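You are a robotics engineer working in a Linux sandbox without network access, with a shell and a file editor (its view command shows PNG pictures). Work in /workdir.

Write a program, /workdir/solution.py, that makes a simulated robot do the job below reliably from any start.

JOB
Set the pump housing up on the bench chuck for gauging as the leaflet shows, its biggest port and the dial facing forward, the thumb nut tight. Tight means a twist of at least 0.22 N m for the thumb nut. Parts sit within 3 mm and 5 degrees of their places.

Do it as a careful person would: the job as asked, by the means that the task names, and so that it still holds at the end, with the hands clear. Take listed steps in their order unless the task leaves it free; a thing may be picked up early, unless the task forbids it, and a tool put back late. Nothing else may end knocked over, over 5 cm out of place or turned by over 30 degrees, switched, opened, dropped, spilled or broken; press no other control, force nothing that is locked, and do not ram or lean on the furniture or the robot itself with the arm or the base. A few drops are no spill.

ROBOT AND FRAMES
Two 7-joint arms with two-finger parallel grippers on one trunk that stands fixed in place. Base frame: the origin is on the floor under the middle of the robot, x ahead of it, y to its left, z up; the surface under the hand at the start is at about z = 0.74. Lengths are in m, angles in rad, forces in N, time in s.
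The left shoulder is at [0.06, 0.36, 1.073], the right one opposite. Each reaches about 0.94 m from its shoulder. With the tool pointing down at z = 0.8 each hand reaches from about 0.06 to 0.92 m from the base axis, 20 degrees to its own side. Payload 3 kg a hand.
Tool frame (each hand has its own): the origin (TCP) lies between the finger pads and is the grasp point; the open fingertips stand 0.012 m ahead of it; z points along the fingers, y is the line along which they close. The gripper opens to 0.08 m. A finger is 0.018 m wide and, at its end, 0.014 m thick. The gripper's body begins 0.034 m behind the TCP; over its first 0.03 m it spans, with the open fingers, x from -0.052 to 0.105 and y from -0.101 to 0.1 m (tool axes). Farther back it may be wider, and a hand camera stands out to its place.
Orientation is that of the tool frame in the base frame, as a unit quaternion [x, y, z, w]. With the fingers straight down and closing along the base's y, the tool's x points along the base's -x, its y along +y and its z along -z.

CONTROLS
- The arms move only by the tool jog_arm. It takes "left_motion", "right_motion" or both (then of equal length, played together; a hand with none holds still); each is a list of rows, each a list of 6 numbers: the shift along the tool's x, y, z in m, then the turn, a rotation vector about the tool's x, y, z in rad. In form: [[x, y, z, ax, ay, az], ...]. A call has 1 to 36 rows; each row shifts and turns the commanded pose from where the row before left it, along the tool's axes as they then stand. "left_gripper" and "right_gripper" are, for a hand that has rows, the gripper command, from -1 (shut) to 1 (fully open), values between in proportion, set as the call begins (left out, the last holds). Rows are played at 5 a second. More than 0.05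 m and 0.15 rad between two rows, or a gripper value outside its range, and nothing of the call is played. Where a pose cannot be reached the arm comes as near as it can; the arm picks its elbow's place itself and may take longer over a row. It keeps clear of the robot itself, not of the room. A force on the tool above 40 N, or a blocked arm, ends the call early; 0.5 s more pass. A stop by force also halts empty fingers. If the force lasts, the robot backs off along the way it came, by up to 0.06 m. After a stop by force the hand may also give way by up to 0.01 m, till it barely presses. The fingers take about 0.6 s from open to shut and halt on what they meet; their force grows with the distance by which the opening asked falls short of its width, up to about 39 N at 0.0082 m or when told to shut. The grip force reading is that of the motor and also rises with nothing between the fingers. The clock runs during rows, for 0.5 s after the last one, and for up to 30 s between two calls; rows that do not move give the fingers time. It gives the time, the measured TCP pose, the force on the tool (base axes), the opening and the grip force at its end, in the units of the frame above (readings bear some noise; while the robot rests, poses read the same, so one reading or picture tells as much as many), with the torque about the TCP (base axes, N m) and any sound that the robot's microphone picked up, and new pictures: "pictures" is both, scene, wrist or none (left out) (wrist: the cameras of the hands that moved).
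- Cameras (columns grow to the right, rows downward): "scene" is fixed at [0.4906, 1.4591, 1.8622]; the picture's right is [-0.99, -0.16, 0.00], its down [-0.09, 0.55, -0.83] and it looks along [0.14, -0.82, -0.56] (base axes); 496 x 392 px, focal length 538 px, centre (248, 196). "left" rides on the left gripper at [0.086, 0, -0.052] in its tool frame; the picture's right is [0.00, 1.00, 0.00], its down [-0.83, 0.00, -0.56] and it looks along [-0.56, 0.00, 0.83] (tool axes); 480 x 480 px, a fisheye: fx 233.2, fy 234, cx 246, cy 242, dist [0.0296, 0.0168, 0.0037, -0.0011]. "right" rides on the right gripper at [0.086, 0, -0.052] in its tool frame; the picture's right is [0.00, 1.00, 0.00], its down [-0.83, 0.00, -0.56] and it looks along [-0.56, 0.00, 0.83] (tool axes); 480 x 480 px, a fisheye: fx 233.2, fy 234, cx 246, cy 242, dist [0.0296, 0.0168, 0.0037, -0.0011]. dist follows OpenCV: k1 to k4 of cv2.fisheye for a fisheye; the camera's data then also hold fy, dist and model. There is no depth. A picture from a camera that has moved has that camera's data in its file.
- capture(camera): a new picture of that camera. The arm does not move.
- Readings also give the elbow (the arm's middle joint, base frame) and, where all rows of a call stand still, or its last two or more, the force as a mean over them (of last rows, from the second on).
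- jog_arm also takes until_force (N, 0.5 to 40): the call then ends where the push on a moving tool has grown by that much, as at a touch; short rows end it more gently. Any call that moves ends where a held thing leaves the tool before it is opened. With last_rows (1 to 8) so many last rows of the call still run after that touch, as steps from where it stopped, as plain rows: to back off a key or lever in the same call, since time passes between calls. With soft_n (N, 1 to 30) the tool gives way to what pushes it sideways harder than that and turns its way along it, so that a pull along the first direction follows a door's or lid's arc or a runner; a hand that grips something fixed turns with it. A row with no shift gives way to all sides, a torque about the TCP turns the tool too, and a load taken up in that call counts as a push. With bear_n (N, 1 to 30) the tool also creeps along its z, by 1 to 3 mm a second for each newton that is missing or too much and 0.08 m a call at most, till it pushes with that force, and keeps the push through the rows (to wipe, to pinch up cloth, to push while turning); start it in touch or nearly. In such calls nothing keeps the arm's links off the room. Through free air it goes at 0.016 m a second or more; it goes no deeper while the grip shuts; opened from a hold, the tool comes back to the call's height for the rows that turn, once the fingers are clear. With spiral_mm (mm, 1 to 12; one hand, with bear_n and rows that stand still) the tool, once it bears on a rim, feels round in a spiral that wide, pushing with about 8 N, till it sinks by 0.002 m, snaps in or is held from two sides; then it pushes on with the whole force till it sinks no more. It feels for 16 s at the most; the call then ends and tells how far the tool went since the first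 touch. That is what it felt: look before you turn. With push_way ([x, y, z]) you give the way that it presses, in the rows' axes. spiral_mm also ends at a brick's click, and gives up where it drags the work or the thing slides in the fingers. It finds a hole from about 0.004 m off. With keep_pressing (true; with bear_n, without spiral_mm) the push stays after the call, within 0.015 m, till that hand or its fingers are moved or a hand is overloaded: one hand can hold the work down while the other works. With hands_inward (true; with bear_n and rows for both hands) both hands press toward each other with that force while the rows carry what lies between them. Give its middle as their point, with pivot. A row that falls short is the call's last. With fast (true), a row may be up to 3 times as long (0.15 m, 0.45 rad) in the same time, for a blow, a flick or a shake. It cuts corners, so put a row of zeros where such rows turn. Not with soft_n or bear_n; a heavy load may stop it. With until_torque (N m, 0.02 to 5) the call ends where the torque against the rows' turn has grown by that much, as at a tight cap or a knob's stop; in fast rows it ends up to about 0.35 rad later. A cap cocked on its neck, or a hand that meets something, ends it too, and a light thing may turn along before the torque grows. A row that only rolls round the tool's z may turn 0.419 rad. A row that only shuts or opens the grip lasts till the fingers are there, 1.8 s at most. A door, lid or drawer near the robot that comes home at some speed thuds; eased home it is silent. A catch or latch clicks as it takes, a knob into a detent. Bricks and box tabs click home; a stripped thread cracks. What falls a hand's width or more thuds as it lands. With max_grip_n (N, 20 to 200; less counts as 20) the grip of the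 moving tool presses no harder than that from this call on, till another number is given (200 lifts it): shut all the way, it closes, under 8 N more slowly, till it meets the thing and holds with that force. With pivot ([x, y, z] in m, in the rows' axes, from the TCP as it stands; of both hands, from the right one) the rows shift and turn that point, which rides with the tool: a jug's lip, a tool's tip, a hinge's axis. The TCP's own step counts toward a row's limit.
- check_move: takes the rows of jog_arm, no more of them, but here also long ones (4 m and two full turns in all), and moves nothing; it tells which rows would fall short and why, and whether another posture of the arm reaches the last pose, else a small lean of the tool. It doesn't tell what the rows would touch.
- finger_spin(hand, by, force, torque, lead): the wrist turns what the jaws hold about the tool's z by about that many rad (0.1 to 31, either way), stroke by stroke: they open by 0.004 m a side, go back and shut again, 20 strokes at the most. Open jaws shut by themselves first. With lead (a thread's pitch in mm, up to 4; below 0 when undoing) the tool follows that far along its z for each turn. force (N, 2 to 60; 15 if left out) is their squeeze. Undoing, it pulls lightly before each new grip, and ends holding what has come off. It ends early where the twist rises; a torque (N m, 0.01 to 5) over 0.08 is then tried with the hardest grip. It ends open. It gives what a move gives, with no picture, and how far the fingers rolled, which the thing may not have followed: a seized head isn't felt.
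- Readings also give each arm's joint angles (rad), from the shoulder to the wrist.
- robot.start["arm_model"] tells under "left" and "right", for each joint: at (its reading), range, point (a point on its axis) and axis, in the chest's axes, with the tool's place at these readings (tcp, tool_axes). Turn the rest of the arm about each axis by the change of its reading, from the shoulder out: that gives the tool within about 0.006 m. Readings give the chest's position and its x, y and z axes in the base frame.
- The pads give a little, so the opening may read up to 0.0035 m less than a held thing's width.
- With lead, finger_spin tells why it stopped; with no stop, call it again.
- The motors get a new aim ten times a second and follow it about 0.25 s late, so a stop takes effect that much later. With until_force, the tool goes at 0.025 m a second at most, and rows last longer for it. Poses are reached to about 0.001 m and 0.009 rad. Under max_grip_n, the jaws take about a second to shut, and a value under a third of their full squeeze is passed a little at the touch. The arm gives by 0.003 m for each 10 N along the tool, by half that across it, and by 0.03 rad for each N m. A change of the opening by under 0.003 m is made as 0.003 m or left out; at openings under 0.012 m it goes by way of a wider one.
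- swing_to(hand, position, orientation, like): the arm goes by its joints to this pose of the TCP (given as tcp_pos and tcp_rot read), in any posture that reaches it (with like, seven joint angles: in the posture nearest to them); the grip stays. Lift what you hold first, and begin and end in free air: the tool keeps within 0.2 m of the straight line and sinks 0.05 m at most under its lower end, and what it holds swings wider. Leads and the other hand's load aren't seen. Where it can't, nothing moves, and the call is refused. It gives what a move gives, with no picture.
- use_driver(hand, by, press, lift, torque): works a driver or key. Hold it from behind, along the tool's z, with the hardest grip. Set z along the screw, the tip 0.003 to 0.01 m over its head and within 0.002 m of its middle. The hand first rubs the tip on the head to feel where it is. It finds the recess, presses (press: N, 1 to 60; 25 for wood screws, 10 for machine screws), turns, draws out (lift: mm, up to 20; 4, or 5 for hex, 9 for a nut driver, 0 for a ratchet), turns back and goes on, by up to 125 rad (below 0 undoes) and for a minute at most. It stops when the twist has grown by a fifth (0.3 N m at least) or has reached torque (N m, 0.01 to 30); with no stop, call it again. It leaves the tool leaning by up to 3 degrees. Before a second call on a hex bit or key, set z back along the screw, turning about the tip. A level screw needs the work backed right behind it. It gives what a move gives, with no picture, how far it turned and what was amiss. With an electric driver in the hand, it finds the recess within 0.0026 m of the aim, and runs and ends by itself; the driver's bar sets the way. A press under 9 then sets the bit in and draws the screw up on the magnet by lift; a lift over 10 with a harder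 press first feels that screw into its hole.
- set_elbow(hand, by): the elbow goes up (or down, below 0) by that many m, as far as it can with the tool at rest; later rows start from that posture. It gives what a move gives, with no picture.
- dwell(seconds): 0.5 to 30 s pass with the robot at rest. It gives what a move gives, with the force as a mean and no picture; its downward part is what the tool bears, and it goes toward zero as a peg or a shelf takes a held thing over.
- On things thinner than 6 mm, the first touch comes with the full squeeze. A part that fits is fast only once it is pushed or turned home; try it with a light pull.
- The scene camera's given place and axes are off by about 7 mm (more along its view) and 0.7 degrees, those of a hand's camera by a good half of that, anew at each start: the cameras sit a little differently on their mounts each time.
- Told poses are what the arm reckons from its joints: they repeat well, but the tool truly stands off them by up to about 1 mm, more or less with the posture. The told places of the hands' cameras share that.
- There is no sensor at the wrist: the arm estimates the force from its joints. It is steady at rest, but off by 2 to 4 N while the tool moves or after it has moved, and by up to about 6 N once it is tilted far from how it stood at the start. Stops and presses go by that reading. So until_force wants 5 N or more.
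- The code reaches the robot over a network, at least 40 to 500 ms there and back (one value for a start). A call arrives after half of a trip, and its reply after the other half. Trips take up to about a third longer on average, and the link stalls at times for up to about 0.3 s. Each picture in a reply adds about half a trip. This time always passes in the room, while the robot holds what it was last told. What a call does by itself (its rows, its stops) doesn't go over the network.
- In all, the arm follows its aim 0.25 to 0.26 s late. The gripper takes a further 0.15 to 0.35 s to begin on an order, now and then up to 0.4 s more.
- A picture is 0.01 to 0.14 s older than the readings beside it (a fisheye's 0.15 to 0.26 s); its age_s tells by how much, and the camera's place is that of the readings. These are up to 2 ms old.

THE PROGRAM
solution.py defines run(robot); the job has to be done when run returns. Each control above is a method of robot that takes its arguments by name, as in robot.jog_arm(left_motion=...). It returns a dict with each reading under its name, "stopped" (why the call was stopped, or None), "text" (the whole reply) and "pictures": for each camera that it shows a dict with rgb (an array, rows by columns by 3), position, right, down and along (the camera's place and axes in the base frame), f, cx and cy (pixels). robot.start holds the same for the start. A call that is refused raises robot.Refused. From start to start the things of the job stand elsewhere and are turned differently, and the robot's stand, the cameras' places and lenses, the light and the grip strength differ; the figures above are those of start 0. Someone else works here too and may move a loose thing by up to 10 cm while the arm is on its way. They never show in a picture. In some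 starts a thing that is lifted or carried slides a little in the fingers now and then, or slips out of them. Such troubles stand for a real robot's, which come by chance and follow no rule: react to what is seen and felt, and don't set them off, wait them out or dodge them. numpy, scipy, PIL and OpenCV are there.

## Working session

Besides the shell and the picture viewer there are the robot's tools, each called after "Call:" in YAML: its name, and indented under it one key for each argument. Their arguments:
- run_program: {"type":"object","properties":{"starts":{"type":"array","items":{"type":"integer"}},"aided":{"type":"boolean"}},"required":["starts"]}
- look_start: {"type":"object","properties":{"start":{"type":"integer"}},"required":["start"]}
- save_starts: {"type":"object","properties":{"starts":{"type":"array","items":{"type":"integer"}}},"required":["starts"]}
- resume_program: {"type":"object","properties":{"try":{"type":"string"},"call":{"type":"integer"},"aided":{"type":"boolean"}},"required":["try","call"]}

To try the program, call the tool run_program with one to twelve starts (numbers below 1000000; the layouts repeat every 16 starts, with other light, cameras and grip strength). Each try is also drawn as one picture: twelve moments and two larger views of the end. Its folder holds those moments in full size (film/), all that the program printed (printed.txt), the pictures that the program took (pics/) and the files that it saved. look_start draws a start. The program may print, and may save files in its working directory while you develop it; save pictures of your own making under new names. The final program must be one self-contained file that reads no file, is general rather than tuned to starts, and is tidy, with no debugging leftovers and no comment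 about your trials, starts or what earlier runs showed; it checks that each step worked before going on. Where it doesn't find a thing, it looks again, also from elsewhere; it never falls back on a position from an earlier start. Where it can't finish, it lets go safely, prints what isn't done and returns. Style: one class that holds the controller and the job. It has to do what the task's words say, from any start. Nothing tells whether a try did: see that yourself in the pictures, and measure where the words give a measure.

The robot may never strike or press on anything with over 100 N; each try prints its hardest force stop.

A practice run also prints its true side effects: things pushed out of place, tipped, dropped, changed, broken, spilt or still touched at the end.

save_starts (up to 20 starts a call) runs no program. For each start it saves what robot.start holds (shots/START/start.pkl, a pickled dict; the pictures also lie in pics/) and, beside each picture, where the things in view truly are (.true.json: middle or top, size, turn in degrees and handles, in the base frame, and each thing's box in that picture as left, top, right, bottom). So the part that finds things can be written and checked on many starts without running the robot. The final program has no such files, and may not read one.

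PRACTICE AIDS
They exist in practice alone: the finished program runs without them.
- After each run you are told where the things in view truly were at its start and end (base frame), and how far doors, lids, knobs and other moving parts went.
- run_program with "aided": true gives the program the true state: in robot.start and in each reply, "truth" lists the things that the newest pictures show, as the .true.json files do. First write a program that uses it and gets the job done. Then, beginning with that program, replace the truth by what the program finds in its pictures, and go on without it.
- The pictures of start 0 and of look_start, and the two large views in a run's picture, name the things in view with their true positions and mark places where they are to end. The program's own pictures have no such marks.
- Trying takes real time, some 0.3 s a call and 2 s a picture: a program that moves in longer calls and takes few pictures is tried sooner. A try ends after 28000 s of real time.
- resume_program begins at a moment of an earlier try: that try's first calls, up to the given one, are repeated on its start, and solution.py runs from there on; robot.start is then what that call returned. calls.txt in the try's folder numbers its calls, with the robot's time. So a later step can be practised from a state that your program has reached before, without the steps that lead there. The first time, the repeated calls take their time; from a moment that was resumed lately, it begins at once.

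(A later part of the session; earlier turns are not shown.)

```bash
cd /workdir; sed -n 1,520p src/e_job.py
```

```text
# ---------------------------------------------------------------- the robot and its job

HANDS = ('left', 'right')
NAMES = dict(chuck='chuck', leaflet='leaflet', rest='gauge rest', jaw='top jaw', housing='pump housing',
             disc='setting disc', arm='gauge arm', nut='thumb nut', dial='dial gauge')
ORDER = ('jaw', 'jaw', 'jaw', 'housing', 'disc', 'arm', 'nut', 'dial')
CARRIER = dict(jaw='chuck', housing='chuck', disc='housing', arm='chuck', nut='chuck', dial='arm')
# How far, in mm, each part travels from first meeting its seat till it is home.
ENTRY = dict(jaw=10, housing=12, disc=54, arm=29, nut=15, dial=45)
# Expected errors, in mm and degrees: of a thing that stands flat, lies anyhow or is well known,
# and, in the tool's axes, of one that is held as it was gripped or has slid.
FLAT = (10, 10, 1, 0.3, 0.3, 10)
FREE = (6, 6, 6, 8, 8, 8)
KNOWN = (1.5, 1.5, 1.5, 0.5, 0.5, 0.5)
GRIPPED = (0.3, 0.5, 3, 1, 4, 1)
SLID = (4, 1, 4, 3, 8, 3)
# Likenesses: under the first a thing has gone, under the second it is not made out, over the third it is there.
GONE, ABSENT, PRESENT = 0.1, 0.3, 0.45
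NUT_TORQUES = (0.35, 0.35, 0.35, 0.35, 0.3, 0.27)
BENCH_HEIGHT = 0.74
OVER_PARTS = 0.145
STAND_OFF = 0.045
ROOMY, NARROW = 0.015, 0.004
TIPPING = 22 * DEGREE
STILL = [0.0] * 6


def require(condition, trouble):
    if not condition:
        raise RuntimeError(trouble)


class GaugingSetUp:
    """Drives the two arms, one at a time, through the steps of the leaflet."""

    def __init__(self, robot):
        self.robot = robot
        self.state = robot.start
        self.shoulder, self.roll_range = {}, {}
        for hand in HANDS:
            model = robot.start['arm_model'][hand]
            self.shoulder[hand] = np.add(robot.start['chest position'], model['point'][0])
            sense = np.sign(np.dot(model['axis'][6], model['tool_axes'][2]))
            self.roll_range[hand] = np.sort(sense * np.array(model['range'][6]))
        self.mount = dict.fromkeys(HANDS, MOUNT)
        self.bench_tone = {}
        self.datum = {}
        self.bench = BENCH_HEIGHT
        self.things = [SimpleNamespace(kind=kind, name=NAMES[kind], shape=SHAPES[kind], pose=None, found=False,
                                       fallen=False, seated=False)
                       for kind in ('chuck', 'leaflet', 'housing', 'disc', 'arm', 'dial', 'rest',
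                                    'jaw', 'jaw', 'jaw', 'nut')]
        self.outline = None
        self.views = []
        self.shunned = []
        self.slack = 0.0
        self.hand = 'left'
        self.load = None
        self.hold = None
        self.nut_tight = False

    # ------------------------------------------------------------ the scene as known

    def every(self, kind):
        return [thing for thing in self.things if thing.kind == kind]

    def the(self, kind):
        return self.every(kind)[0]

    def covers(self, *but):
        return [(thing.shape, thing.pose) for thing in self.things
                if thing.found and not any(thing is other for other in but)]

    def inland(self, places):
        """How far places lie inside the edge of the bench."""
        return -(places[..., :2] @ self.outline[:, :2].T + self.outline[:, 2]).max(-1)

    def room(self, points, obstacles):
        """How far the points are from the bench and from the obstacles."""
        least = points[:, 2].min() - self.bench
        for shape, pose in obstacles:
            local = transform(inverse(pose), points)
            near = local[np.linalg.norm(local - shape.centre, axis=1) < shape.radius + 0.04]
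            if len(near):
                least = min(least, distance_to(shape, near).min())
        return least

    def seats(self, kind):
        """The poses at which a part of this kind may end."""
        chuck = self.the('chuck').pose
        if kind == 'jaw':
            seats = [chuck @ level(*polar(JAW_SEAT, slot, CHUCK_TOP) * MM, slot + 180) for slot in SLOTS]
            return [seat for seat in seats
                    if not any(jaw.seated and gap(jaw.pose, seat)[0] < 0.01 for jaw in self.every('jaw'))]
        if kind == 'housing':
            return [chuck @ level(0, 0, (CHUCK_TOP + JAW_TOP) * MM)]
        if kind == 'disc':
            return lookalikes(kind, self.the('housing').pose @ level(0, 0, HOUSING_FLOOR * MM))
        if kind == 'arm':
            return [chuck @ level(0, POST_Y * MM, POST_SHOULDER * MM, 90)]
        if kind == 'nut':
            return lookalikes(kind, chuck @ level(0, POST_Y * MM, (POST_SHOULDER + ARM_TOP) * MM))
        hole = transform(self.the('arm').pose, np.array([ARM_REACH, 0, ARM_TOP + DIAL_OVER_SEAT]) * MM)
        return [frame(hole, chuck[:3, :3])]

    def misfit(self, thing, seats):
        """The nearest seat, the part's offset from it in mm, and its angle to it in degrees."""
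        seat = min(seats, key=lambda seat: np.dot(gap(seat, thing.pose), (1, 0.01)))
        tilt = np.linalg.norm(swing(seat[:3, 2], thing.pose[:3, 2]))
        angle = tilt if thing.kind in ROUND else gap(seat, thing.pose)[1]
        return seat, (thing.pose - seat)[:3, 3] / MM, angle / DEGREE

    def next_kind(self):
        return next((kind for kind in ORDER if not all(thing.seated for thing in self.every(kind))), None)

    def judge(self, thing):
        """Notes whether a part whose turn has come sits on its seat."""
        if thing.kind == self.next_kind():
            seat, offset, angle = self.misfit(thing, self.seats(thing.kind))
            thing.seated = (np.linalg.norm(offset) < 3.5 and angle < (2.5 if thing.kind in ('housing', 'dial') else 6)
                            and (thing.kind != 'nut' or self.nut_tight))
            log('  judge', thing.kind, thing.seated, off(thing.pose, seat), versus(self, thing.kind, thing.pose))  # DEV
            if thing.seated:
                thing.pose, self.slack = seat, 0.0

    def on_thread(self, thing):
        if thing.kind != 'nut':
            return False
        _, offset, angle = self.misfit(thing, self.seats('nut'))
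        return np.linalg.norm(offset[:2]) < 3 and abs(offset[2]) < NUT_THREAD + 2 and angle < 6

    def lies_flat(self, thing):
        tipping = (settled(thing.kind, thing.pose, self.bench) - thing.pose)[2]
        return np.linalg.norm(tipping[:3]) < 0.03 and abs(tipping[3]) < 0.003

    def plausible(self, thing, pose):
        """Whether a part could be at a pose: over the bench, not inside anything and not seen through."""
        chuck = self.the('chuck')
        skin = transform(pose, thing.shape.skin)
        core = (skin + skin.mean(0)) / 2
        inside = sum((distance_to(shape, transform(inverse(other), core)) < 0).mean()
                     for shape, other in self.covers(thing))
        return (self.inland(skin.mean(0)) > -0.03 and inside < 0.3
                and self.room(skin, [(chuck.shape, chuck.pose)]) > -0.008
                and not any(shows_through(view, thing.shape, pose, chuck, self.covers(thing, chuck))
                            for view in self.views[-3:]))

    def lose(self, thing, fallen):
        log('  LOST', thing.kind, 'fallen', fallen)  # DEV
        thing.found = False
        thing.fallen = thing.fallen or fallen
        self.views = [] if fallen else self.views[-1:]

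    # ------------------------------------------------------------ what the arms can reach

    def posture(self, hand, tool, elbow=Z):
        """How the arm stands for a tool pose, its elbow pointing that way, and how much reach and roll it has left."""
        upper, lower, along = 0.3266, 0.3928, tool[:3, 2]
        flange = tool[:3, 3] - 0.207 * along
        forearm = unit(flange - self.shoulder[hand])
        for _ in range(3):
            outward = unit(forearm - along * (forearm @ along))
            wrist = flange - 0.088 * outward
            span = np.linalg.norm(wrist - self.shoulder[hand])
            toward = (wrist - self.shoulder[hand]) / span
            bend = 0.21 + np.arccos(min(1, (span ** 2 + lower ** 2 - upper ** 2) / (2 * span * lower)))
            forearm = toward * np.cos(bend) + unit(toward * (toward @ elbow) - elbow) * np.sin(bend)
        low, high = self.roll_range[hand]
        middle = (low + high) / 2
        roll = (np.arctan2(outward @ tool[:3, 1], -outward @ tool[:3, 0]) - middle + np.pi) % (2 * np.pi) - np.pi
        return SimpleNamespace(wrist=wrist, forearm=forearm, toward=toward, roll=roll + middle,
                               spare_reach=upper + lower - span, spare_roll=(high - low) / 2 - abs(roll),
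                               bend=np.arccos(np.clip(forearm @ along, -1, 1)),
                               upturn=unit(np.cross(forearm, along)) @ unit(np.cross(forearm, Z)))

    def strain(self, hand, tool):
        """What a pose costs for being near the arm's limits, or like one that went wrong."""
        posture = self.posture(hand, tool)
        if posture.spare_reach < 0.008 or posture.spare_roll < 0.04 or posture.bend < 0.15:
            return np.inf
        failures = sum(hand == other and np.max(np.divide(gap(tool, pose), (0.08, 0.3))) < 1
                       for other, pose in self.shunned)
        return (max(0, 0.03 - posture.spare_reach) * 30 + max(0, 0.3 - posture.spare_roll) * 2
                + max(0, 0.5 - posture.bend) * 2 + max(0, posture.upturn + 0.2) * 2 + 0.5 * failures)

    def hand_room(self, hand, tool, obstacles):
        posture = self.posture(hand, tool)
        forearm = posture.wrist - np.outer(np.arange(5) * 0.04, posture.forearm)
        arm_room = min((distance_to(shape, transform(inverse(pose), forearm)).min() for shape, pose in obstacles),
                       default=1)
        return min(self.room(transform(tool, HAND_POINTS), obstacles), arm_room - 0.075)

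    def forearm_clear(self, tool):
        """Whether the side on which the forearm bulges stays clear at a nearby pose, as the elbow now stands."""
        posture = self.posture(self.hand, tool, self.state[self.hand + '_elbow'] - self.shoulder[self.hand])
        bulge = posture.wrist + 0.07 * unit(np.cross(posture.forearm, tool[:3, 2]))
        return all(np.linalg.norm(transform(pose, shape.skin) - bulge, axis=1).min() > 0.075
                   for shape, pose in self.covers())

    def finger_room(self, tool, opening, obstacles):
        return self.room(transform(tool, finger_shape(round(opening)).skin), obstacles)

    def leeway(self, tool):
        """How far the hand, with what it holds, is from everything else at a pose."""
        obstacles = self.covers(self.load)
        least = min(self.hand_room(self.hand, tool, obstacles), self.finger_room(tool, self.opening(), obstacles))
        if self.load:
            least = min(least, self.room(transform(tool @ self.hold.grip, self.load.shape.skin), obstacles))
        return least

    def drawn_in(self, tool):
        """The pose, moved toward the shoulder if the arm would fall short of it."""
        posture = self.posture(self.hand, tool)
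        return shifted(tool, -1.1 * max(0, 0.008 - posture.spare_reach) * unit(posture.toward * (1, 1, 0)))

    def stride(self, start, end, step):
        """Poses from start to end that roll the way round which the wrist allows."""
        tilt = swing(start[:3, 2], end[:3, 2])
        roll = turn_vector((turn(tilt) @ start[:3, :3]).T @ end[:3, :3])[2]
        if abs(roll) > 0.35:
            allowed = self.posture(self.hand, end).roll - self.posture(self.hand, start).roll
            roll += 2 * np.pi * round((allowed - roll) / (2 * np.pi))
        shift = end[:3, 3] - start[:3, 3]
        angle = np.hypot(np.linalg.norm(tilt), roll)
        count = int(max(np.linalg.norm(shift) / step, angle / min(0.13, 5 * step))) + 1
        return [frame(start[:3, 3] + share * shift, turn(share * tilt) @ start[:3, :3] @ turn(share * roll * Z))
                for share in np.arange(1, count + 1) / count]

    def route(self, goal):
        """A clear way to a pose, or None. A load is carried low and raised only where it has to be."""
        start, low = self.tool(), []
        rise = (goal - start)[2, 3]
        if self.load and rise > 0.04:
            along_bench = map(self.drawn_in, self.stride(start, shifted(goal, Z * -rise), 0.025))
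            low = list(takewhile(lambda pose: self.leeway(pose) > 0.018, along_bench))
        for headroom, count in product((0.05, 0.35), range(len(low), -1, -1)):
            onward = self.crossing([start, *low][count], goal, ROOMY, headroom)
            if onward:
                return low[:count] + onward
        out, back = self.sidestep(start), self.sidestep(goal)
        for clearance in (ROOMY, NARROW - self.slack):
            onward = self.crossing(out[-1], back[-1], clearance, 0.35)
            if onward:
                return out + onward + back[::-1]
        return self.crossing(start, goal, NARROW - self.slack, 0.35)

    def sidestep(self, pose):
        """Poses that lead from this one a little way sideways, to where there is most room overhead."""
        def overhead(way):
            return min(2 * ROOMY, *(self.leeway(shifted(way[-1], Z * up)) for up in np.arange(0, 0.16, 0.02)))

        least = min(ROOMY, self.leeway(pose)) - 0.0005
        ways = [[self.drawn_in(shifted(pose, polar(step, angle, 0) * MM)) for step in range(0, 41, 8)]
                for angle in range(0, 360, 45)]
        return max([[pose]] + [way for way in ways if min(map(self.leeway, way)) > least], key=overhead)

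    def crossing(self, start, goal, clearance, headroom):
        """The lowest clear way up, over and down, or None. An empty hand crosses above all loose parts."""
        ends = [(self.leeway(end), end) for end in (start, goal)]
        low, top = sorted((start[2, 3], goal[2, 3]))
        floor = 0 if self.load or np.linalg.norm((goal - start)[:2, 3]) < 0.03 else self.bench + OVER_PARTS

        def margin(pose):
            return min(clearance, *(room - 0.001 + 0.2 * np.linalg.norm((pose - end)[:2, 3]) + 0.02 * gap(pose, end)[1]
                                    for room, end in ends))

        heights = list(max(top, floor) + np.arange(0, headroom, 0.02))
        for height in [None] * int(low > floor - 0.005) + heights:
            corners = [start, goal]
            if height is not None:
                corners[1:1] = [self.drawn_in(shifted(pose, Z * (height - pose[2, 3]))) for pose in corners]
            poses = []
            for before, after in zip(corners, corners[1:]):
                step = 0.015 if after is goal and height is not None else 0.025
                leg = [self.drawn_in(pose) for pose in self.stride(before, after, step)]
                poses += leg + leg[-1:]
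            if all(self.leeway(pose) >= margin(pose) for pose in poses):
                return poses
        return None

    # ------------------------------------------------------------ moving

    def tool(self, hand=None):
        hand = hand or self.hand
        return frame(self.state[hand + '_tcp_pos'], Rotation.from_quat(self.state[hand + '_tcp_rot']).as_matrix())

    def opening(self, hand=None):
        return self.state[(hand or self.hand) + '_width'] / MM

    def note(self, reply):
        """Takes in a reply, and with it where a held part is or that it is gone."""
        self.state = reply
        if reply['stopped'] and 'as much as was asked' not in reply['stopped']: log('   stopped:', reply['stopped'][:100])  # DEV
        thing = self.load
        if thing:
            thing.pose = self.tool() @ self.hold.grip
            if self.opening() < 0.5 * self.hold.width or reply[self.hand + '_grip_force'] < 3:
                self.load = None
                self.lose(thing, fallen=True)
                self.state = self.robot.dwell(seconds=2)
                raise RuntimeError(f'the {thing.name} slipped out of the fingers')

    def jog(self, rows, opening=None, **options):
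        """Plays rows; tells whether nothing stopped the arm."""
        if opening is not None:
            options[self.hand + '_gripper'] = float(np.clip(opening / 40 - 1, -1, 1))
        for first in range(0, len(rows), 36):
            self.note(self.robot.jog_arm(**{self.hand + '_motion': rows[first:first + 36]}, **options))
            if self.state['stopped']:
                break
        return not self.state['stopped']

    def follow(self, poses, **options):
        steps = [inverse(before) @ after for before, after in zip([self.tool()] + poses, poses)]
        return self.jog([[*map(float, step[:3, 3]), *map(float, turn_vector(step))] for step in steps], **options)

    def glide(self, goal, **options):
        """Moves slowly and straight to a pose."""
        return self.follow(self.stride(self.tool(), goal, 0.012), **options)

    def set_opening(self, opening):
        if abs(opening - self.opening()) > 2:
            self.jog([STILL] * 4, opening)

    def travel(self, goal):
        """Goes to a pose by a clear way; tells whether the hand got there."""
        poses = self.route(goal)
        if poses is not None and self.follow(poses):
            distance, angle = gap(self.tool(), goal)
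            if distance < 0.006 and angle < 0.04:
                return True
        log('   travel failed', poses is not None, show(goal, True), show(self.tool(), True), self.state[self.hand + '_joint angles'])  # DEV
        self.shunned.append((self.hand, goal))
        return False

    def wound_up(self):
        """Whether the shoulder or the forearm has drifted into a twisted posture."""
        angles = self.state[self.hand + '_joint angles']
        return max(abs(angles[0]), abs(angles[2])) > 0.9 or abs(angles[4]) > 2.3

    def park(self):
        """Takes the hand out of the other's way, and the arm back to an easy posture."""
        side = np.sign(self.shoulder[self.hand][1])
        home = frame((0.48, side * 0.4, self.bench + 0.36), axes_along(-Z, Y))
        if (gap(self.tool(), home)[0] > 0.01 and not self.travel(home)) or self.wound_up():
            self.glide(shifted(self.tool(), Z * max(0, home[2, 3] - self.tool()[2, 3])), until_force=15)
            self.note(self.robot.swing_to(hand=self.hand, position=home[:3, 3].tolist(), orientation=[0, 1, 0, 0],
                                          like=list(self.robot.start[self.hand + '_joint angles'])))
            log('   SWUNG', self.hand, self.state[self.hand + '_joint angles'])  # DEV

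    def use(self, hand):
        if hand != self.hand or self.wound_up():
            self.park()
            self.hand = hand
        self.the('chuck').pose = self.datum.get(hand, self.the('chuck').pose)

    def hand_for(self, place):
        """The hand on whose side of the chuck a place lies; near the middle, the one at work."""
        across = place[1] - self.the('chuck').pose[1, 3]
        return self.hand if abs(across) < 0.1 else HANDS[int(across < 0)]

    # ------------------------------------------------------------ looking

    def view_of(self, hand, picture):
        return make_view(picture, self.tool(hand), self.opening(hand), self.mount[hand], self.bench_tone.get(hand))

    def look(self):
        view = self.view_of(self.hand, self.robot.capture(camera=self.hand)['pictures'][self.hand])
        self.views = self.views[-15:] + [view]
        note_view(self, self.hand, view)  # DEV
        return view

    def look_at(self, target, distance, heading, lean):
        """A picture of a place, or None. The camera stands in the direction heading from the fingers,
        counted from the robot round the hand's own side; the tool leans to look more steeply."""
        self.use(self.hand)
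        side = np.sign(self.shoulder[self.hand][1])
        rotation = turn(Z * -side * heading * DEGREE) @ axes_along(-Z, Y) @ turn(Y * lean * DEGREE)
        camera = rotation @ self.mount[self.hand][:3]
        for extra in np.arange(0, 0.2, 0.02):
            tool = frame(target - camera[:, 2] * (distance + extra) - camera[:, 3], rotation)
            tool = shifted(self.drawn_in(self.drawn_in(shifted(tool, X * 0.02))), X * -0.02)
            if (tool[2, 3] > self.bench + OVER_PARTS and self.strain(self.hand, tool) < np.inf
                    and min(self.leeway(tool), self.finger_room(tool, 80, self.covers())) > 0.02):
                if not self.travel(tool):
                    break
                self.set_opening(80)
                return self.look()
        return None

    def weigh(self, thing, pose, spread):
        """Fits a pose to the latest pictures that show it best and scores it by the two likeliest.
        A pose flat on the bench is preferred to a tilted one that is hardly likelier."""
        shape, covers = thing.shape, self.covers(thing)
        views = sorted(self.views[::-1], key=lambda view: -exposure(view, shape, pose, covers))[:3]

        def lead(guess, spread):
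            pose = fit(views, shape, guess, spread, covers, ROUGH + FINE)
            scores = [likeness(view, shape, fit([view], shape, pose, KNOWN, covers), covers) for view in views]
            second, best = sorted([0, 0] + scores)[-2:]
            return SimpleNamespace(pose=pose, best=best, score=np.sqrt(best * second))

        found = lead(pose, spread)
        if thing.kind == 'dial' and abs(found.pose[2, 0]) > 0.9:
            found = lead(turned_to_stem(views, found.pose, covers), spread)
        if thing.kind == 'arm' and thing.fallen:
            end_for_end = lead(found.pose @ level(ARM_REACH * MM, 0, 0, 180), spread)
            if end_for_end.best + end_for_end.score > found.best + found.score + 0.05:
                found = end_for_end
        flat = settled(thing.kind, found.pose, self.bench)
        if spread == FREE and abs(flat - found.pose)[2, 3] < 0.012:
            on_bench = lead(flat, FLAT)
            if on_bench.best + on_bench.score > found.best + found.score - 0.08:
                return on_bench
        return found

    def suggest(self, thing, view, around, within):
        """Scored poses of a thing in a picture: standing on the bench or, after a fall, lying
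        anyhow on the bench or on the chuck."""
        chuck = self.the('chuck').pose
        decks = [(0, around, within)]
        if thing.fallen and np.linalg.norm((around - chuck[:3, 3])[:2]) < within + 0.1:
            top = CHUCK_TOP + (JAW_TOP + HOUSING_TOP) * self.the('housing').seated
            decks += [(PLATE_TOP, transform(chuck, Y * -0.02), 0.13), (top, chuck[:3, 3], 0.06)]
        found = []
        for height, centre, reach in decks:
            stances = []
            for up in UPS[thing.kind][:None if thing.fallen else 1]:
                turns = [0] if thing.kind in ROUND and abs(up[2]) == 1 else range(0, 360, 6)
                stances += lying(thing.kind, up, self.bench + height * MM, turns)
            found += search(view, thing.shape, stances, centre, reach, self.covers(thing),
                            FREE if thing.fallen else FLAT)
        return found + self.hunches(thing, view)

    def hunches(self, thing, view):
        """Scored poses of a fallen part that has only dropped straight down, or onto its seat."""
        if not thing.fallen or thing.pose is None:
            return []
        guesses = [shifted(thing.pose, Z * -drop * MM) for drop in range(0, 100, 10)]
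        if thing.kind == self.next_kind():
            seat = self.misfit(thing, self.seats(thing.kind))[0]
            guesses += [shifted(seat, Z * rise * MM) for rise in range(0, ENTRY[thing.kind] + 1, 8)]
        covers = self.covers(thing)
        poses = [fit([view], thing.shape, guess, FREE, covers, ROUGH + FINE) for guess in guesses]
        return [(likeness(view, thing.shape, pose, covers), pose) for pose in poses]

    def best_lead(self, thing, suggestions):
        """The suggested pose that the latest pictures together bear out best, or None."""
        leads = [self.weigh(thing, pose, FREE if thing.fallen else FLAT)
                 for _, pose in distinct(thing.shape, suggestions, 5)]
        if thing.kind in GRASPS:
            leads = [lead for lead in leads if self.plausible(thing, lead.pose)]
        log('   leads', thing.kind, ' '.join('%.2f/%.2f' % (lead.score, lead.best) for lead in leads))  # DEV
        return max(leads, key=lambda lead: lead.score + 0.5 * lead.best, default=None)

    def accept(self, thing, lead):
        if lead and lead.score > PRESENT:
            thing.pose, thing.found = lead.pose, True
            log('  found', thing.kind, round(lead.score, 2), show(lead.pose), versus(self, thing.kind, lead.pose))  # DEV
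            self.judge(thing)
        return thing.found

    def review(self, view, but=None):
        """Follows the loose things near the hand, and notes those that are no longer there."""
        for thing in self.things[1:]:
            if thing.found and not thing.seated and thing is not but and thing is not self.load:
                covers = self.covers(thing)
                near = np.linalg.norm((thing.pose - view.tool)[:2, 3]) < 0.2 + thing.shape.radius
                if near and exposure(view, thing.shape, thing.pose, covers) > 0.6:
                    pose = fit([view], thing.shape, thing.pose, FLAT if self.lies_flat(thing) else KNOWN,
                               covers, ROUGH + FINE)
                    score = likeness(view, thing.shape, pose, covers)
                    note_fit(view, thing, score)  # DEV
                    if max(score, likeness(view, thing.shape, thing.pose, covers)) < GONE:
                        self.lose(thing, fallen=False)
                    elif score > PRESENT and gap(pose, thing.pose)[0] > 0.004:
                        thing.pose = pose

    def locate(self, thing):
        """Looks from place to place till two pictures agree on where a thing is."""
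        chuck = self.the('chuck').pose[:3, 3]
        last = None if thing.pose is None else transform(thing.pose, thing.shape.centre)
        tour = [(chuck + (x, y, 0), heading) for x, y, heading in (
            (-0.12, 0, 0), (-0.04, 0.22, -70), (-0.04, 0.4, 70), (-0.04, -0.22, -70), (-0.04, -0.4, 70),
            (0.1, 0, 160), (-0.1, 0.55, 0), (-0.1, -0.55, 0))]
        if last is not None:
            tour = [(last, 70), (last, -80)] + sorted(tour, key=lambda stop: np.linalg.norm(stop[0] - last))
        for thing.fallen in sorted({thing.fallen, True}) if thing.kind in GRASPS else [False]:
            for place, heading in tour if thing.kind in GRASPS else tour[:2]:
                self.use(self.hand_for(place))
                view = self.look_at(place, 0.3, heading, 20)
                if view is None:
                    continue
                self.review(view)
                lead = self.best_lead(thing, self.suggest(thing, view, place, 0.35))
                if lead and lead.best > ABSENT:
                    centre = transform(lead.pose, thing.shape.centre)
                    self.use(self.hand_for(centre))
                    for turned in (-90, 30) if thing.fallen or lead.score < PRESENT else ():
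                        view = self.look_at(centre, 0.16 + thing.shape.radius, (heading + turned + 130) % 260 - 130, 5)
                        near = self.suggest(thing, view, centre, 0.05) if view else []
                        lead = self.best_lead(thing, near + [(1, lead.pose)]) or lead
                        if lead.best < PRESENT or lead.score > PRESENT + 0.15:
                            break
                if self.accept(thing, lead):
                    return True
        return False

    def locate_missing(self):
        for thing in self.things:
            if not thing.found and (thing.kind in GRASPS or thing.pose is not None) and not self.locate(thing):
                thing.pose = None

    # ------------------------------------------------------------ getting to know the bench

    def learn_bench_tone(self):
        area = np.stack(np.meshgrid(np.linspace(0.55, 0.9, 40), np.linspace(-0.45, 0.45, 60), self.bench), -1)
        for hand in HANDS:
            view = self.view_of(hand, self.robot.start['pictures'][hand])
            pixels = project(view, transform(inverse(view.camera), area.reshape(-1, 3)))
```

```bash
cd /workdir; sed -n 521,1027p src/e_job.py
```

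```text
            columns, rows = pixels[in_picture(view, pixels)].astype(int).T
            self.bench_tone[hand] = np.median(tones(view.image)[rows, columns], 0)

    def find_fixtures(self, views):
        """Finds the chuck and the leaflet roughly, before the cameras are calibrated."""
        for kind, turns, ahead, spread in (('chuck', range(0, 360, 6), 0.75, (10, 10, 8, 1, 1, 10)),
                                           ('leaflet', range(-48, 49, 4), 1.05, FLAT)):
            thing = self.the(kind)
            shape, covers = thing.shape, self.covers(thing)
            found = [entry for view in views for entry in
                     search(view, shape, lying(kind, Z, self.bench, turns), X * ahead, 0.45, covers, spread)]
            agreed = [(np.mean([likeness(view, shape, fit([view], shape, pose, FREE, covers, ROUGH + FINE), covers)
                                for view in views] + [score]), pose) for score, pose in distinct(shape, found, 5)]
            score, thing.pose = max(agreed, key=lambda entry: entry[0], default=(0, None))
            thing.found = score > PRESENT
            log(kind, score, show(thing.pose))  # DEV

    def calibrate(self):
        """Finds the camera's true mount and the chuck's pose from views of it from several sides."""
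        chuck = self.the('chuck')
        target = transform(chuck.pose, Z * CHUCK_TOP * MM)
        views = [self.look_at(target, 0.2, heading, lean)
                 for heading, lean in ((-60, 15), (0, -15), (50, 20), (100, -15), (150, 25), (190, 0))]
        views = [view for view in views if view]
        if len(views) < 3:
            return False
        covers = self.covers(chuck)
        seen = [inverse(view.camera) @ fit([view], chuck.shape, chuck.pose, (10, 10, 10, 1, 1, 1), covers,
                                           ((14, 5),) + ROUGH + FINE) for view in views]

        def arrange(numbers):
            return [view.tool @ MOUNT @ twist(numbers[:6]) for view in views], chuck.pose @ twist(numbers[6:])

        def disagreement(numbers):
            cameras, pose = arrange(numbers)
            errors = [inverse(pose) @ camera @ sighting for camera, sighting in zip(cameras, seen)]
            misses = [np.r_[error[:3, 3], 0.1 * turn_vector(error)] for error in errors]
            return np.concatenate(misses + [0.02 * numbers]) / MM

        rough = least_squares(disagreement, np.zeros(12), loss='soft_l1').x
        numbers = rough + adjust(views, chuck.shape, lambda step: arrange(rough + step),
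                                 np.repeat((0.003, 0.01) * 2, 3), covers, FINE)
        pose = arrange(numbers)[1]
        score = np.median([likeness(view, chuck.shape, pose, covers) for view in views])
        log('calibrated', self.hand, len(views), numbers[:6] * 1e3, show(pose), score)  # DEV
        if score > 0.6:
            self.mount[self.hand] = MOUNT @ twist(numbers[:6])
            chuck.pose = self.datum[self.hand] = pose
            self.bench = pose[2, 3]
        return score > 0.6

    def get_bearings(self):
        """Finds the chuck, calibrates both cameras on it and looks over the bench for the parts."""
        self.learn_bench_tone()
        views = [self.view_of(hand, self.robot.start['pictures'][hand]) for hand in HANDS]
        self.find_fixtures(views)
        surveys, overviews = [], []
        for hand in HANDS[::-1]:
            self.use(hand)
            side = np.sign(self.shoulder[hand][1])
            for x, y in ((0.6, 0.1), (0.68, 0.25), (0.52, 0), (0.66, 0)):
                if self.the('chuck').found and self.calibrate():
                    break
                self.views = []
                self.travel(frame((x, side * y, self.bench + 0.38), axes_along(-Z, Y)))
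                self.find_fixtures([self.look()])
            require(hand in self.datum, 'the chuck was not found')
            place = self.the('chuck').pose[:3, 3] + (-0.04, side * 0.24, 0)
            self.look_at(place, 0.3, 70, 20)
            survey = self.views[-7:]
            surveys += survey
            overviews += [(survey[-1], place), (survey[1], self.the('chuck').pose[:3, 3])]
        self.outline = bench_outline(surveys, self.bench)
        for thing in self.things[1:]:
            found = [(1, thing.pose)] if thing.found else [
                entry for view, place in overviews for entry in self.suggest(thing, view, place, 0.32)]
            thing.found = False
            self.accept(thing, self.best_lead(thing, found))
        self.locate_missing()

    # ------------------------------------------------------------ choosing how to hold a part

    def pose_cost(self, hand, thing, grasp, pose, rise, limit=np.inf, slack=0.0):
        """What it costs to have the part in this grasp at a pose and to raise it from there.
        The hand may come nearer to other things than usual by slack."""
        tool = pose @ grasp.pose
        cost = 1.5 * (1 + tool[2, 2])
        if cost >= limit or tool[2, 2] > -0.15:
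            return np.inf
        raised = shifted(tool, Z * rise * MM)
        cost += self.strain(hand, tool) + self.strain(hand, raised)
        if cost >= limit:
            return np.inf
        obstacles = self.covers(thing)
        way_out = [tool @ frame(Z * -back) for back in np.linspace(0, STAND_OFF, 4)]
        if any(self.finger_room(at, grasp.opening, obstacles) < 0.0015 - slack for at in way_out):
            return np.inf
        body = min(self.hand_room(hand, at, obstacles) for at in (tool, way_out[2], raised))
        way_in = (shifted(way_out[-1], Z * up) for up in (0, 0.03, 0.06, 0.09))
        if body < NARROW - slack or any(self.hand_room(hand, at, obstacles) < NARROW - slack for at in way_in):
            return np.inf
        return cost + max(0, 0.018 - body) * 60

    def plan(self, things, grasps, goals, rise):
        """The best hand, part and grasp that serve both where the part lies and at a goal, or None."""
        hulls = np.array([grasp.hull for grasp in grasps])
        aims = np.array([grasp.pose[:3, 2] for grasp in grasps])

        def from_above(pose):
            return ((hulls @ pose[2, :3]).min(1) + pose[2, 3] > self.bench - self.slack) & (aims @ pose[2, :3] < -0.15)

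        suited = np.array([from_above(goal) for goal in goals])
        options = []
        for thing, hand in product(things, HANDS):
            crossing = max(0, np.sign(self.shoulder[hand][1]) * (self.the('chuck').pose - thing.pose)[1, 3])
            for start in lookalikes(thing.kind, thing.pose):
                for index in np.flatnonzero(from_above(start) & suited.any(0)):
                    grasp = grasps[index]
                    eye = unit(grasp.pose[:3, :3] @ MOUNT[:3, 3])
                    cost = grasp.cost + 0.8 * (1 - eye[2]) + 0.2 * (hand != self.hand) + 4 * crossing
                    options.append(SimpleNamespace(hand=hand, thing=thing, start=start, grasp=grasp, cost=cost,
                                                   least=cost + 1.5 * (1 + aims[index] @ start[2, :3]),
                                                   goals=list(compress(goals, suited[:, index]))))
        best, lowest = None, np.inf
        for option in sorted(options, key=lambda option: option.least):
            if option.least >= lowest:
                break
            holding = option.hand, option.thing, option.grasp
            first = option.cost + self.pose_cost(*holding, option.start, 30, lowest - option.cost, self.slack)
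            for goal in option.goals if first < lowest else ():
                cost = first + self.pose_cost(*holding, goal, rise, lowest - first)
                if cost < lowest:
                    option.cost, option.goal = cost, goal
                    best, lowest = option, cost
        return best

    def layings(self, thing):
        """Lists of poses, within reach of a hand that can fit it, in which to lay a part aside;
        those nearest to upright come first."""
        grid = self.the('chuck').pose[:2, 3] + np.mgrid[-0.28:0.11:0.04, -0.48:0.49:0.04].reshape(2, -1).T
        seat = self.seats(thing.kind)[0][:2, 3]
        shoulders = np.array([self.shoulder[hand][:2] for hand in HANDS])
        spans = np.linalg.norm(shoulders - seat, axis=1)
        grid = grid[np.linalg.norm(grid[:, None] - shoulders[spans < spans.min() + 0.05], axis=2).min(1) < 0.78]
        others = [transform(pose, shape.skin)[:, :2] for shape, pose in self.covers(thing)]
        clear = np.minimum(self.inland(grid), [min(np.linalg.norm(points - spot, axis=1).min() for points in others)
                                               for spot in grid])
        merit = np.minimum(clear, 0.13) - 0.1 * np.linalg.norm(grid - thing.pose[:2, 3], axis=1)
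        spots = []
        for index in np.argsort(-merit):
            apart = all(np.linalg.norm(grid[index] - spot) > 0.07 for spot in spots)
            if apart and clear[index] > thing.shape.radius + 0.01 and merit[index] > merit.max() - 0.035:
                spots.append(grid[index])
        groups = {}
        for up in UPS[thing.kind]:
            if thing.kind == 'dial' and up[2] == 1:
                places = [rest.pose[:2, 3] for rest in self.every('rest') if rest.found]
            else:
                places = spots[:3]
            way = swing(unit(up), thing.pose[2, :3])
            as_now = np.linalg.norm(way) < 0.45
            on_rim = thing.kind == 'dial' and up[1] != 0
            for short in (0, TIPPING) if tips_home(thing.kind, up) and not as_now else (0,):
                groups.setdefault((-round(up[2]), as_now, on_rim, short), []).extend(
                    shifted(pose, (*place, 0)) for place in places
                    for pose in lying(thing.kind, turn(unit(way) * short) @ up, self.bench, range(0, 360, 30)))
        return [groups[rank] for rank in sorted(groups) if groups[rank]]

    def fitting(self, things):
        kind = things[0].kind
        return self.plan(things, GRASPS[kind], self.seats(kind), ENTRY[kind] + 10)

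    def way_on(self, thing):
        """A plan that takes the part to its seat or else nearer to upright, or None."""
        rightings = (self.plan([thing], ALL_GRASPS[thing.kind], goals, 20) for goals in self.layings(thing)
                     if uprightness(thing.kind, goals[0]) > uprightness(thing.kind, thing.pose))
        return self.fitting([thing]) or next(filter(None, rightings), None)

    def detour(self, thing, goals):
        """A plan to lay a part aside so that there is a way on or that it is at least righted, or None."""
        start, plans = thing.pose, []
        for _ in range(8):
            plan = goals and self.plan([thing], ALL_GRASPS[thing.kind], goals, 20)
            if not plan:
                break
            thing.pose = settled(thing.kind, plan.goal, self.bench)
            onward = self.way_on(thing)
            thing.pose = start
            if onward or uprightness(thing.kind, plan.goal) > uprightness(thing.kind, start):
                plan.cost += onward.cost if onward else 10
                plans.append(plan)
            if onward and onward.cost < 1.2 + len(plans):
                break
            goals = [goal for goal in goals if gap(goal, plan.goal)[1] > 0.1]
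        return min(plans, key=lambda plan: plan.cost, default=None)

    def first_detour(self, thing, farther_than=0.0):
        """The detour by way of the most upright laying that has one, or None."""
        layings = ([goal for goal in goals if gap(goal, thing.pose)[0] >= farther_than]
                   for goals in self.layings(thing))
        return next(filter(None, (self.detour(thing, goals) for goals in layings)), None)

    def clearing(self, thing):
        """A plan to lay aside a loose part that keeps the hand from this one, or None."""
        for other in self.things:
            loose = other.kind in GRASPS and other.found and not other.seated and other is not thing
            if loose and np.linalg.norm((other.pose - thing.pose)[:2, 3]) < 0.2:
                other.found = False
                freed = self.fitting([thing]) or self.first_detour(thing)
                other.found = True
                plan = freed and self.first_detour(other, 0.1)
                if plan:
                    return plan
        return None

    def choose(self, kind):
        """A plan for a part of this kind, and whether it leads straight to the seat."""
        things = [thing for thing in self.every(kind) if not thing.seated and thing.found]
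        require(things, f'a {NAMES[kind]} was not found')
        plan = self.fitting(things)
        if plan:
            return plan, True
        for way, thing in product([self.first_detour] + [self.clearing] * (self.slack > 0.0015), things):
            plan = way(thing)
            if plan:
                return plan, False
        self.slack = min(0.003, self.slack + 0.001)
        for thing in things:
            self.lose(thing, fallen=False)
        raise RuntimeError(f'the fingers cannot get at the {NAMES[kind]}')

    def best_goal(self, goals, rise):
        """The goal that best suits the part as it is now held, or None."""
        grasp = SimpleNamespace(pose=inverse(self.hold.grip), opening=self.hold.opening)
        costs = [self.pose_cost(self.hand, self.load, grasp, goal, rise, slack=0.002)
                 + 0.1 * gap(goal, self.load.pose)[1] for goal in goals]
        return goals[np.argmin(costs)] if min(costs) < np.inf else None

    # ------------------------------------------------------------ handling a part

    def grip(self, plan):
        """Comes down to a part, checking on the way that it is still there, and closes on it."""
        thing, grasp = plan.thing, plan.grasp
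        self.use(plan.hand)
        self.set_opening(min(grasp.opening, self.opening()))
        self.views = self.views[-2:]
        planned = thing.pose = plan.start
        before = self.drawn_in(planned @ grasp.pose @ frame(Z * -STAND_OFF))
        above = self.drawn_in(shifted(before, Z * max(0, self.bench + OVER_PARTS - before[2, 3])))
        for stop in [above, before][int(gap(above, before)[0] < 0.02):]:
            require(self.travel(stop), f'the hand did not get to the {thing.name}')
            self.set_opening(grasp.opening)
            view = self.look()
            covers = self.covers(thing)
            if self.lies_flat(thing):
                thing.pose = fit([view], thing.shape, thing.pose, FLAT, covers, ROUGH + FINE)
            else:
                thing.pose = fit(self.views, thing.shape, thing.pose, FREE, covers, ROUGH + FINE)
            score = likeness(view, thing.shape, fit([view], thing.shape, thing.pose, KNOWN, covers), covers)
            note_fit(view, thing, score)  # DEV
            log(' approach', round(score, 2), show(thing.pose), versus(self, thing.kind, thing.pose))  # DEV
            if score < ABSENT:
                self.lose(thing, fallen=False)
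            known = sum(other.found for other in self.things)
            self.review(view, thing)
            require(thing.found and gap(thing.pose, planned)[0] < 0.008
                    and known == sum(other.found for other in self.things), 'something has been moved')
        goal = thing.pose @ grasp.pose
        if self.forearm_clear(goal) and self.glide(goal @ frame(Z * -0.025), until_force=8):
            self.glide(goal, until_force=8)
        if gap(self.tool(), goal)[0] < 0.003:
            self.set_opening(0)
            log(' gripped', self.opening(), self.state[self.hand + '_grip_force'], off(self.tool(), goal))  # DEV
            if abs(self.opening() - grasp.width) < 4.5:
                grip = inverse(self.tool()) @ thing.pose
                self.load = thing
                self.hold = SimpleNamespace(grip=grip, settled=grip, width=self.opening(), opening=grasp.opening,
                                            likeness=score)
                return
        self.shunned.append((self.hand, goal))
        self.back_off(grasp.opening)
        raise RuntimeError(f'the fingers did not close on the {thing.name}')

    def back_off(self, opening):
        self.load = None
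        self.views = []
        self.set_opening(opening)
        if not self.glide(self.drawn_in(self.tool() @ frame(Z * -STAND_OFF)), until_force=12):
            self.glide(self.drawn_in(shifted(self.tool(), Z * STAND_OFF)), until_force=12)

    def check_load(self, view):
        """Finds how the part now sits in the fingers; tells whether it could be made out."""
        thing, hold = self.load, self.hold
        covers = self.covers(thing)
        if exposure(view, thing.shape, thing.pose, covers) < 0.5 * exposure(view, thing.shape, thing.pose, []):
            return False

        def trial(grip, spread):
            pose = fit([view], thing.shape, view.tool @ grip, spread, covers, ROUGH + FINE, view.tool)
            return likeness(view, thing.shape, pose, covers), inverse(view.tool) @ pose

        score, grip = trial(hold.settled, GRIPPED)
        down = -view.tool[2, :3]
        for enough, shifts, tips in (
                (np.inf, [0 * X], [0]),
                (0.85 * hold.likeness, [-4 * down, 4 * down, 10 * down, -7 * X, 7 * X], range(-20, 21, 10)),
                (PRESENT, [0 * X, 8 * down, 16 * down, -14 * X, 14 * X], range(-105, 106, 15))):
            if score < enough:
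                slides = [frame(shift * MM, turn(Y * tip * DEGREE)) for shift in shifts for tip in tips]
                other = max((trial(slide @ hold.settled, SLID) for slide in slides), key=lambda entry: entry[0])
                if other[0] > score + 0.06 + 0.4 * min(0.3, gap(other[1], hold.settled)[1]):
                    log('   slid', round(score, 2), '->', round(other[0], 2), off(other[1], hold.settled))  # DEV
                    score, grip = other
        if score > ABSENT:
            if np.max(np.divide(gap(grip, hold.settled), (0.003, 0.05))) > 1:
                hold.settled = grip
            hold.grip = grip
            thing.pose = view.tool @ grip
        note_fit(view, thing, score)  # DEV
        log('  held', round(score, 2), off(grip, hold.settled), self.opening())  # DEV
        return score > ABSENT

    def lift(self):
        """Raises the part till it hangs free; a heavy one may swing down in the fingers."""
        thing = self.load
        rise = 55 if thing.kind in ('dial', 'disc') and self.leeway(self.tool()) < -0.003 else 25
        for _ in range(4):
            require(self.glide(shifted(self.tool(), Z * rise * MM)), f'the {thing.name} did not come free')
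            view = self.look()
            self.review(view)
            self.check_load(view)
            if self.room(transform(thing.pose, thing.shape.skin), []) > 0.01:
                break

    def line_up(self, goals, carrier, rise):
        """Brings the held part just over the best goal, as a picture shows the two; gives that
        goal, or None if the part is not held in a way that suits any."""
        thing = self.load
        planned = carrier and carrier.pose
        goal = self.best_goal(goals, rise + 8)
        if goal is None or not self.travel(shifted(goal, Z * (rise + 8) * MM) @ inverse(self.hold.grip)):
            return None
        for _ in range(5):
            view = self.look()
            if not self.check_load(view):
                return None if carrier else goal
            if self.best_goal([goal], rise) is None:
                return goal if carrier is None and gap(thing.pose, goal)[1] < 0.7 else None
            aim = goal
            if carrier:
                sighted = fit([view], carrier.shape, planned, KNOWN[:5] + (0.5 if carrier.kind == 'chuck' else 2,),
                              self.covers(carrier))
                score = likeness(view, carrier.shape, sighted, self.covers(carrier))
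                log('    base', carrier.kind, round(score, 2), off(sighted, planned))  # DEV
                if score > ABSENT:
                    aim = frame(transform(sighted @ inverse(planned), goal[:3, 3]), goal[:3, :3])
            hover = shifted(aim, Z * rise * MM)
            distance, angle = gap(thing.pose, hover)
            log('  hover', off(thing.pose, hover))  # DEV
            if distance > 0.012 or angle > 0.1:
                self.travel(hover @ inverse(self.hold.grip))
            elif distance > 0.0006 or angle > 0.01:
                self.glide(hover @ inverse(self.hold.grip))
            if distance < 0.002 and angle < 0.025:
                break
        return aim

    def insert(self, goals, carrier):
        """Lines the held part up with a seat and presses it home; tells whether it went."""
        thing = self.load
        short = NUT_THREAD * (thing.kind == 'nut')
        for attempt in range(4):
            seat = self.line_up(goals, carrier, ENTRY[thing.kind] + 4)
            if seat is None:
                continue
            self.glide(shifted(seat, Z * (short - 3) * MM) @ inverse(self.hold.grip), until_force=8)
            log('  down', off(thing.pose, seat), self.state[self.hand + '_ft_force'])  # DEV
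            down = (-self.tool()[2, :3]).tolist()
            for feeling in ({}, dict(spiral_mm=4 + attempt), {}):
                self.jog([STILL] * 6, bear_n=10, push_way=down, **feeling)
                log('  press', feeling, off(thing.pose, seat), self.state[self.hand + '_ft_force'])  # DEV
                if not feeling and (thing.pose - seat)[2, 3] / MM < short + 3.5:
                    return True
            self.glide(shifted(self.tool(), Z * ((seat - thing.pose)[2, 3] + (ENTRY[thing.kind] + 8) * MM)))
        return False

    def tighten(self):
        """Spins the nut down till the wrist, centred over it, feels the twist that makes it tight."""
        nut = self.load
        self.load = None
        nut.pose = self.misfit(nut, self.seats('nut'))[0]
        for torque in NUT_TORQUES:
            self.note(self.robot.finger_spin(hand=self.hand, by=31, force=20, torque=torque, lead=1.25))
            log('  spin', self.state['fingers rolled'], self.state[self.hand + '_tcp_pos'], self.state['t'])  # DEV
            self.nut_tight = 'rose to the torque' in (self.state['stopped'] or '')
            drift = (self.tool() - nut.pose)[:3, 3] * (1, 1, 0)
            if np.linalg.norm(drift) > 0.004:
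                self.glide(shifted(self.tool(), -drift), until_force=8)
            elif self.state['stopped']:
                break

    def release(self, thing):
        """Lets go, backs off and sees where the part has come to rest."""
        self.back_off(max(self.hold.opening, self.opening()))
        self.look()
        expected = thing.pose
        for heading in (None, -40, 50):
            if heading:
                self.look_at(transform(expected, thing.shape.centre), 0.15 + thing.shape.radius, heading, 5)
            lead = self.weigh(thing, expected, FREE)
            log('  released', round(lead.best, 2), round(lead.score, 2), show(lead.pose))  # DEV
            if lead.best > PRESENT:
                thing.pose = lead.pose
                self.judge(thing)
            if thing.seated:
                return
        if lead.score < PRESENT + 0.1:
            self.lose(thing, fallen=True)

    def set_aside(self, *planned):
        """Puts the held part down in a free place: as planned, or as upright as the grasp allows."""
        thing = self.load
        for goals in [[goal] for goal in planned] + self.layings(thing):
            if thing.kind == 'dial' and goals[0][2, 2] > 0.9:
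                if self.best_goal(goals, ENTRY['dial']) is not None and self.insert(goals, self.the('rest')):
                    break
            elif self.line_up(goals, None, thing.shape.radius / 2 / MM) is not None:
                break
        self.put_down()
        if self.room(transform(thing.pose, thing.shape.skin), []) < 0.005:
            thing.pose = settled(thing.kind, thing.pose, self.bench)
        self.release(thing)

    def put_down(self):
        """Lowers the held part till something bears it."""
        self.glide(shifted(self.tool(), Z * (self.bench - self.tool()[2, 3])), until_force=7)

    def handle(self, kind):
        """One attempt to fit a part of this kind."""
        plan, direct = self.choose(kind)
        thing = plan.thing
        log('PLAN', thing.kind, plan.hand, direct, round(plan.cost, 2), 'pick', show(thing.pose @ plan.grasp.pose, True), 'place', show(plan.goal @ plan.grasp.pose, True), 't', self.state['t'])  # DEV
        self.grip(plan)
        if not self.on_thread(thing):
            self.lift()
            if not direct:
                return self.set_aside(plan.goal)
            if not self.insert(self.seats(kind), self.the(CARRIER[kind])):
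                return self.set_aside()
        if kind == 'nut':
            self.tighten()
        return self.release(thing)

    # ------------------------------------------------------------ the job

    def fit_parts(self):
        """Fits the parts in the leaflet's order, starting a step anew whenever it goes wrong."""
        attempts = dict.fromkeys(ORDER, 0)
        while True:
            kind = self.next_kind()
            try:
                if self.load:
                    self.set_aside()
                self.locate_missing()
                kind = self.next_kind()
                if kind is None:
                    return
                self.handle(kind)
            except (RuntimeError, self.robot.Refused) as trouble:
                print(f'Setback: {trouble}.')
                log('SETBACK', trouble, 't', self.state['t'])  # DEV
            attempts[kind] += 4 if any(thing.pose is None for thing in self.every(kind)) else 1
            require(attempts[kind] < 13 + 3 * ORDER.count(kind), f'the {NAMES[kind]} could not be fitted')

    def inspect(self):
        """Looks at the finished set-up from two sides and names what is out of place."""
        self.views = []
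        for heading in (-35, 45):
            self.look_at(self.the('housing').pose[:3, 3] + Z * 0.1, 0.22, heading, -15)
        for kind in ORDER[3:]:
            thing = self.the(kind)
            lead = self.weigh(thing, thing.pose, KNOWN[:3] + (1, 1, 3))
            if lead.score > ABSENT:
                thing.pose = lead.pose
                _, offset, angle = self.misfit(thing, self.seats(kind))
                log('inspect', kind, round(lead.score, 2), offset, round(angle, 1))  # DEV
                thing.seated = np.linalg.norm(offset) < 3 and angle < 5

    def stand_clear(self):
        if self.load:
            self.put_down()
            self.back_off(self.hold.opening)
        self.park()

    def work(self):
        for steps in ((self.get_bearings, self.fit_parts, self.inspect), (self.stand_clear,)):
            try:
                for step in steps:
                    step()
            except (RuntimeError, self.robot.Refused) as trouble:
                print(f'Stopped: {trouble}.')
        undone = [thing.name for thing in self.things if thing.kind in ORDER and not thing.seated]
        print('Not in place: ' + ', '.join(undone) + '.' if undone else 'The set-up is complete.')


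def run(robot):
    GaugingSetUp(robot).work()
```

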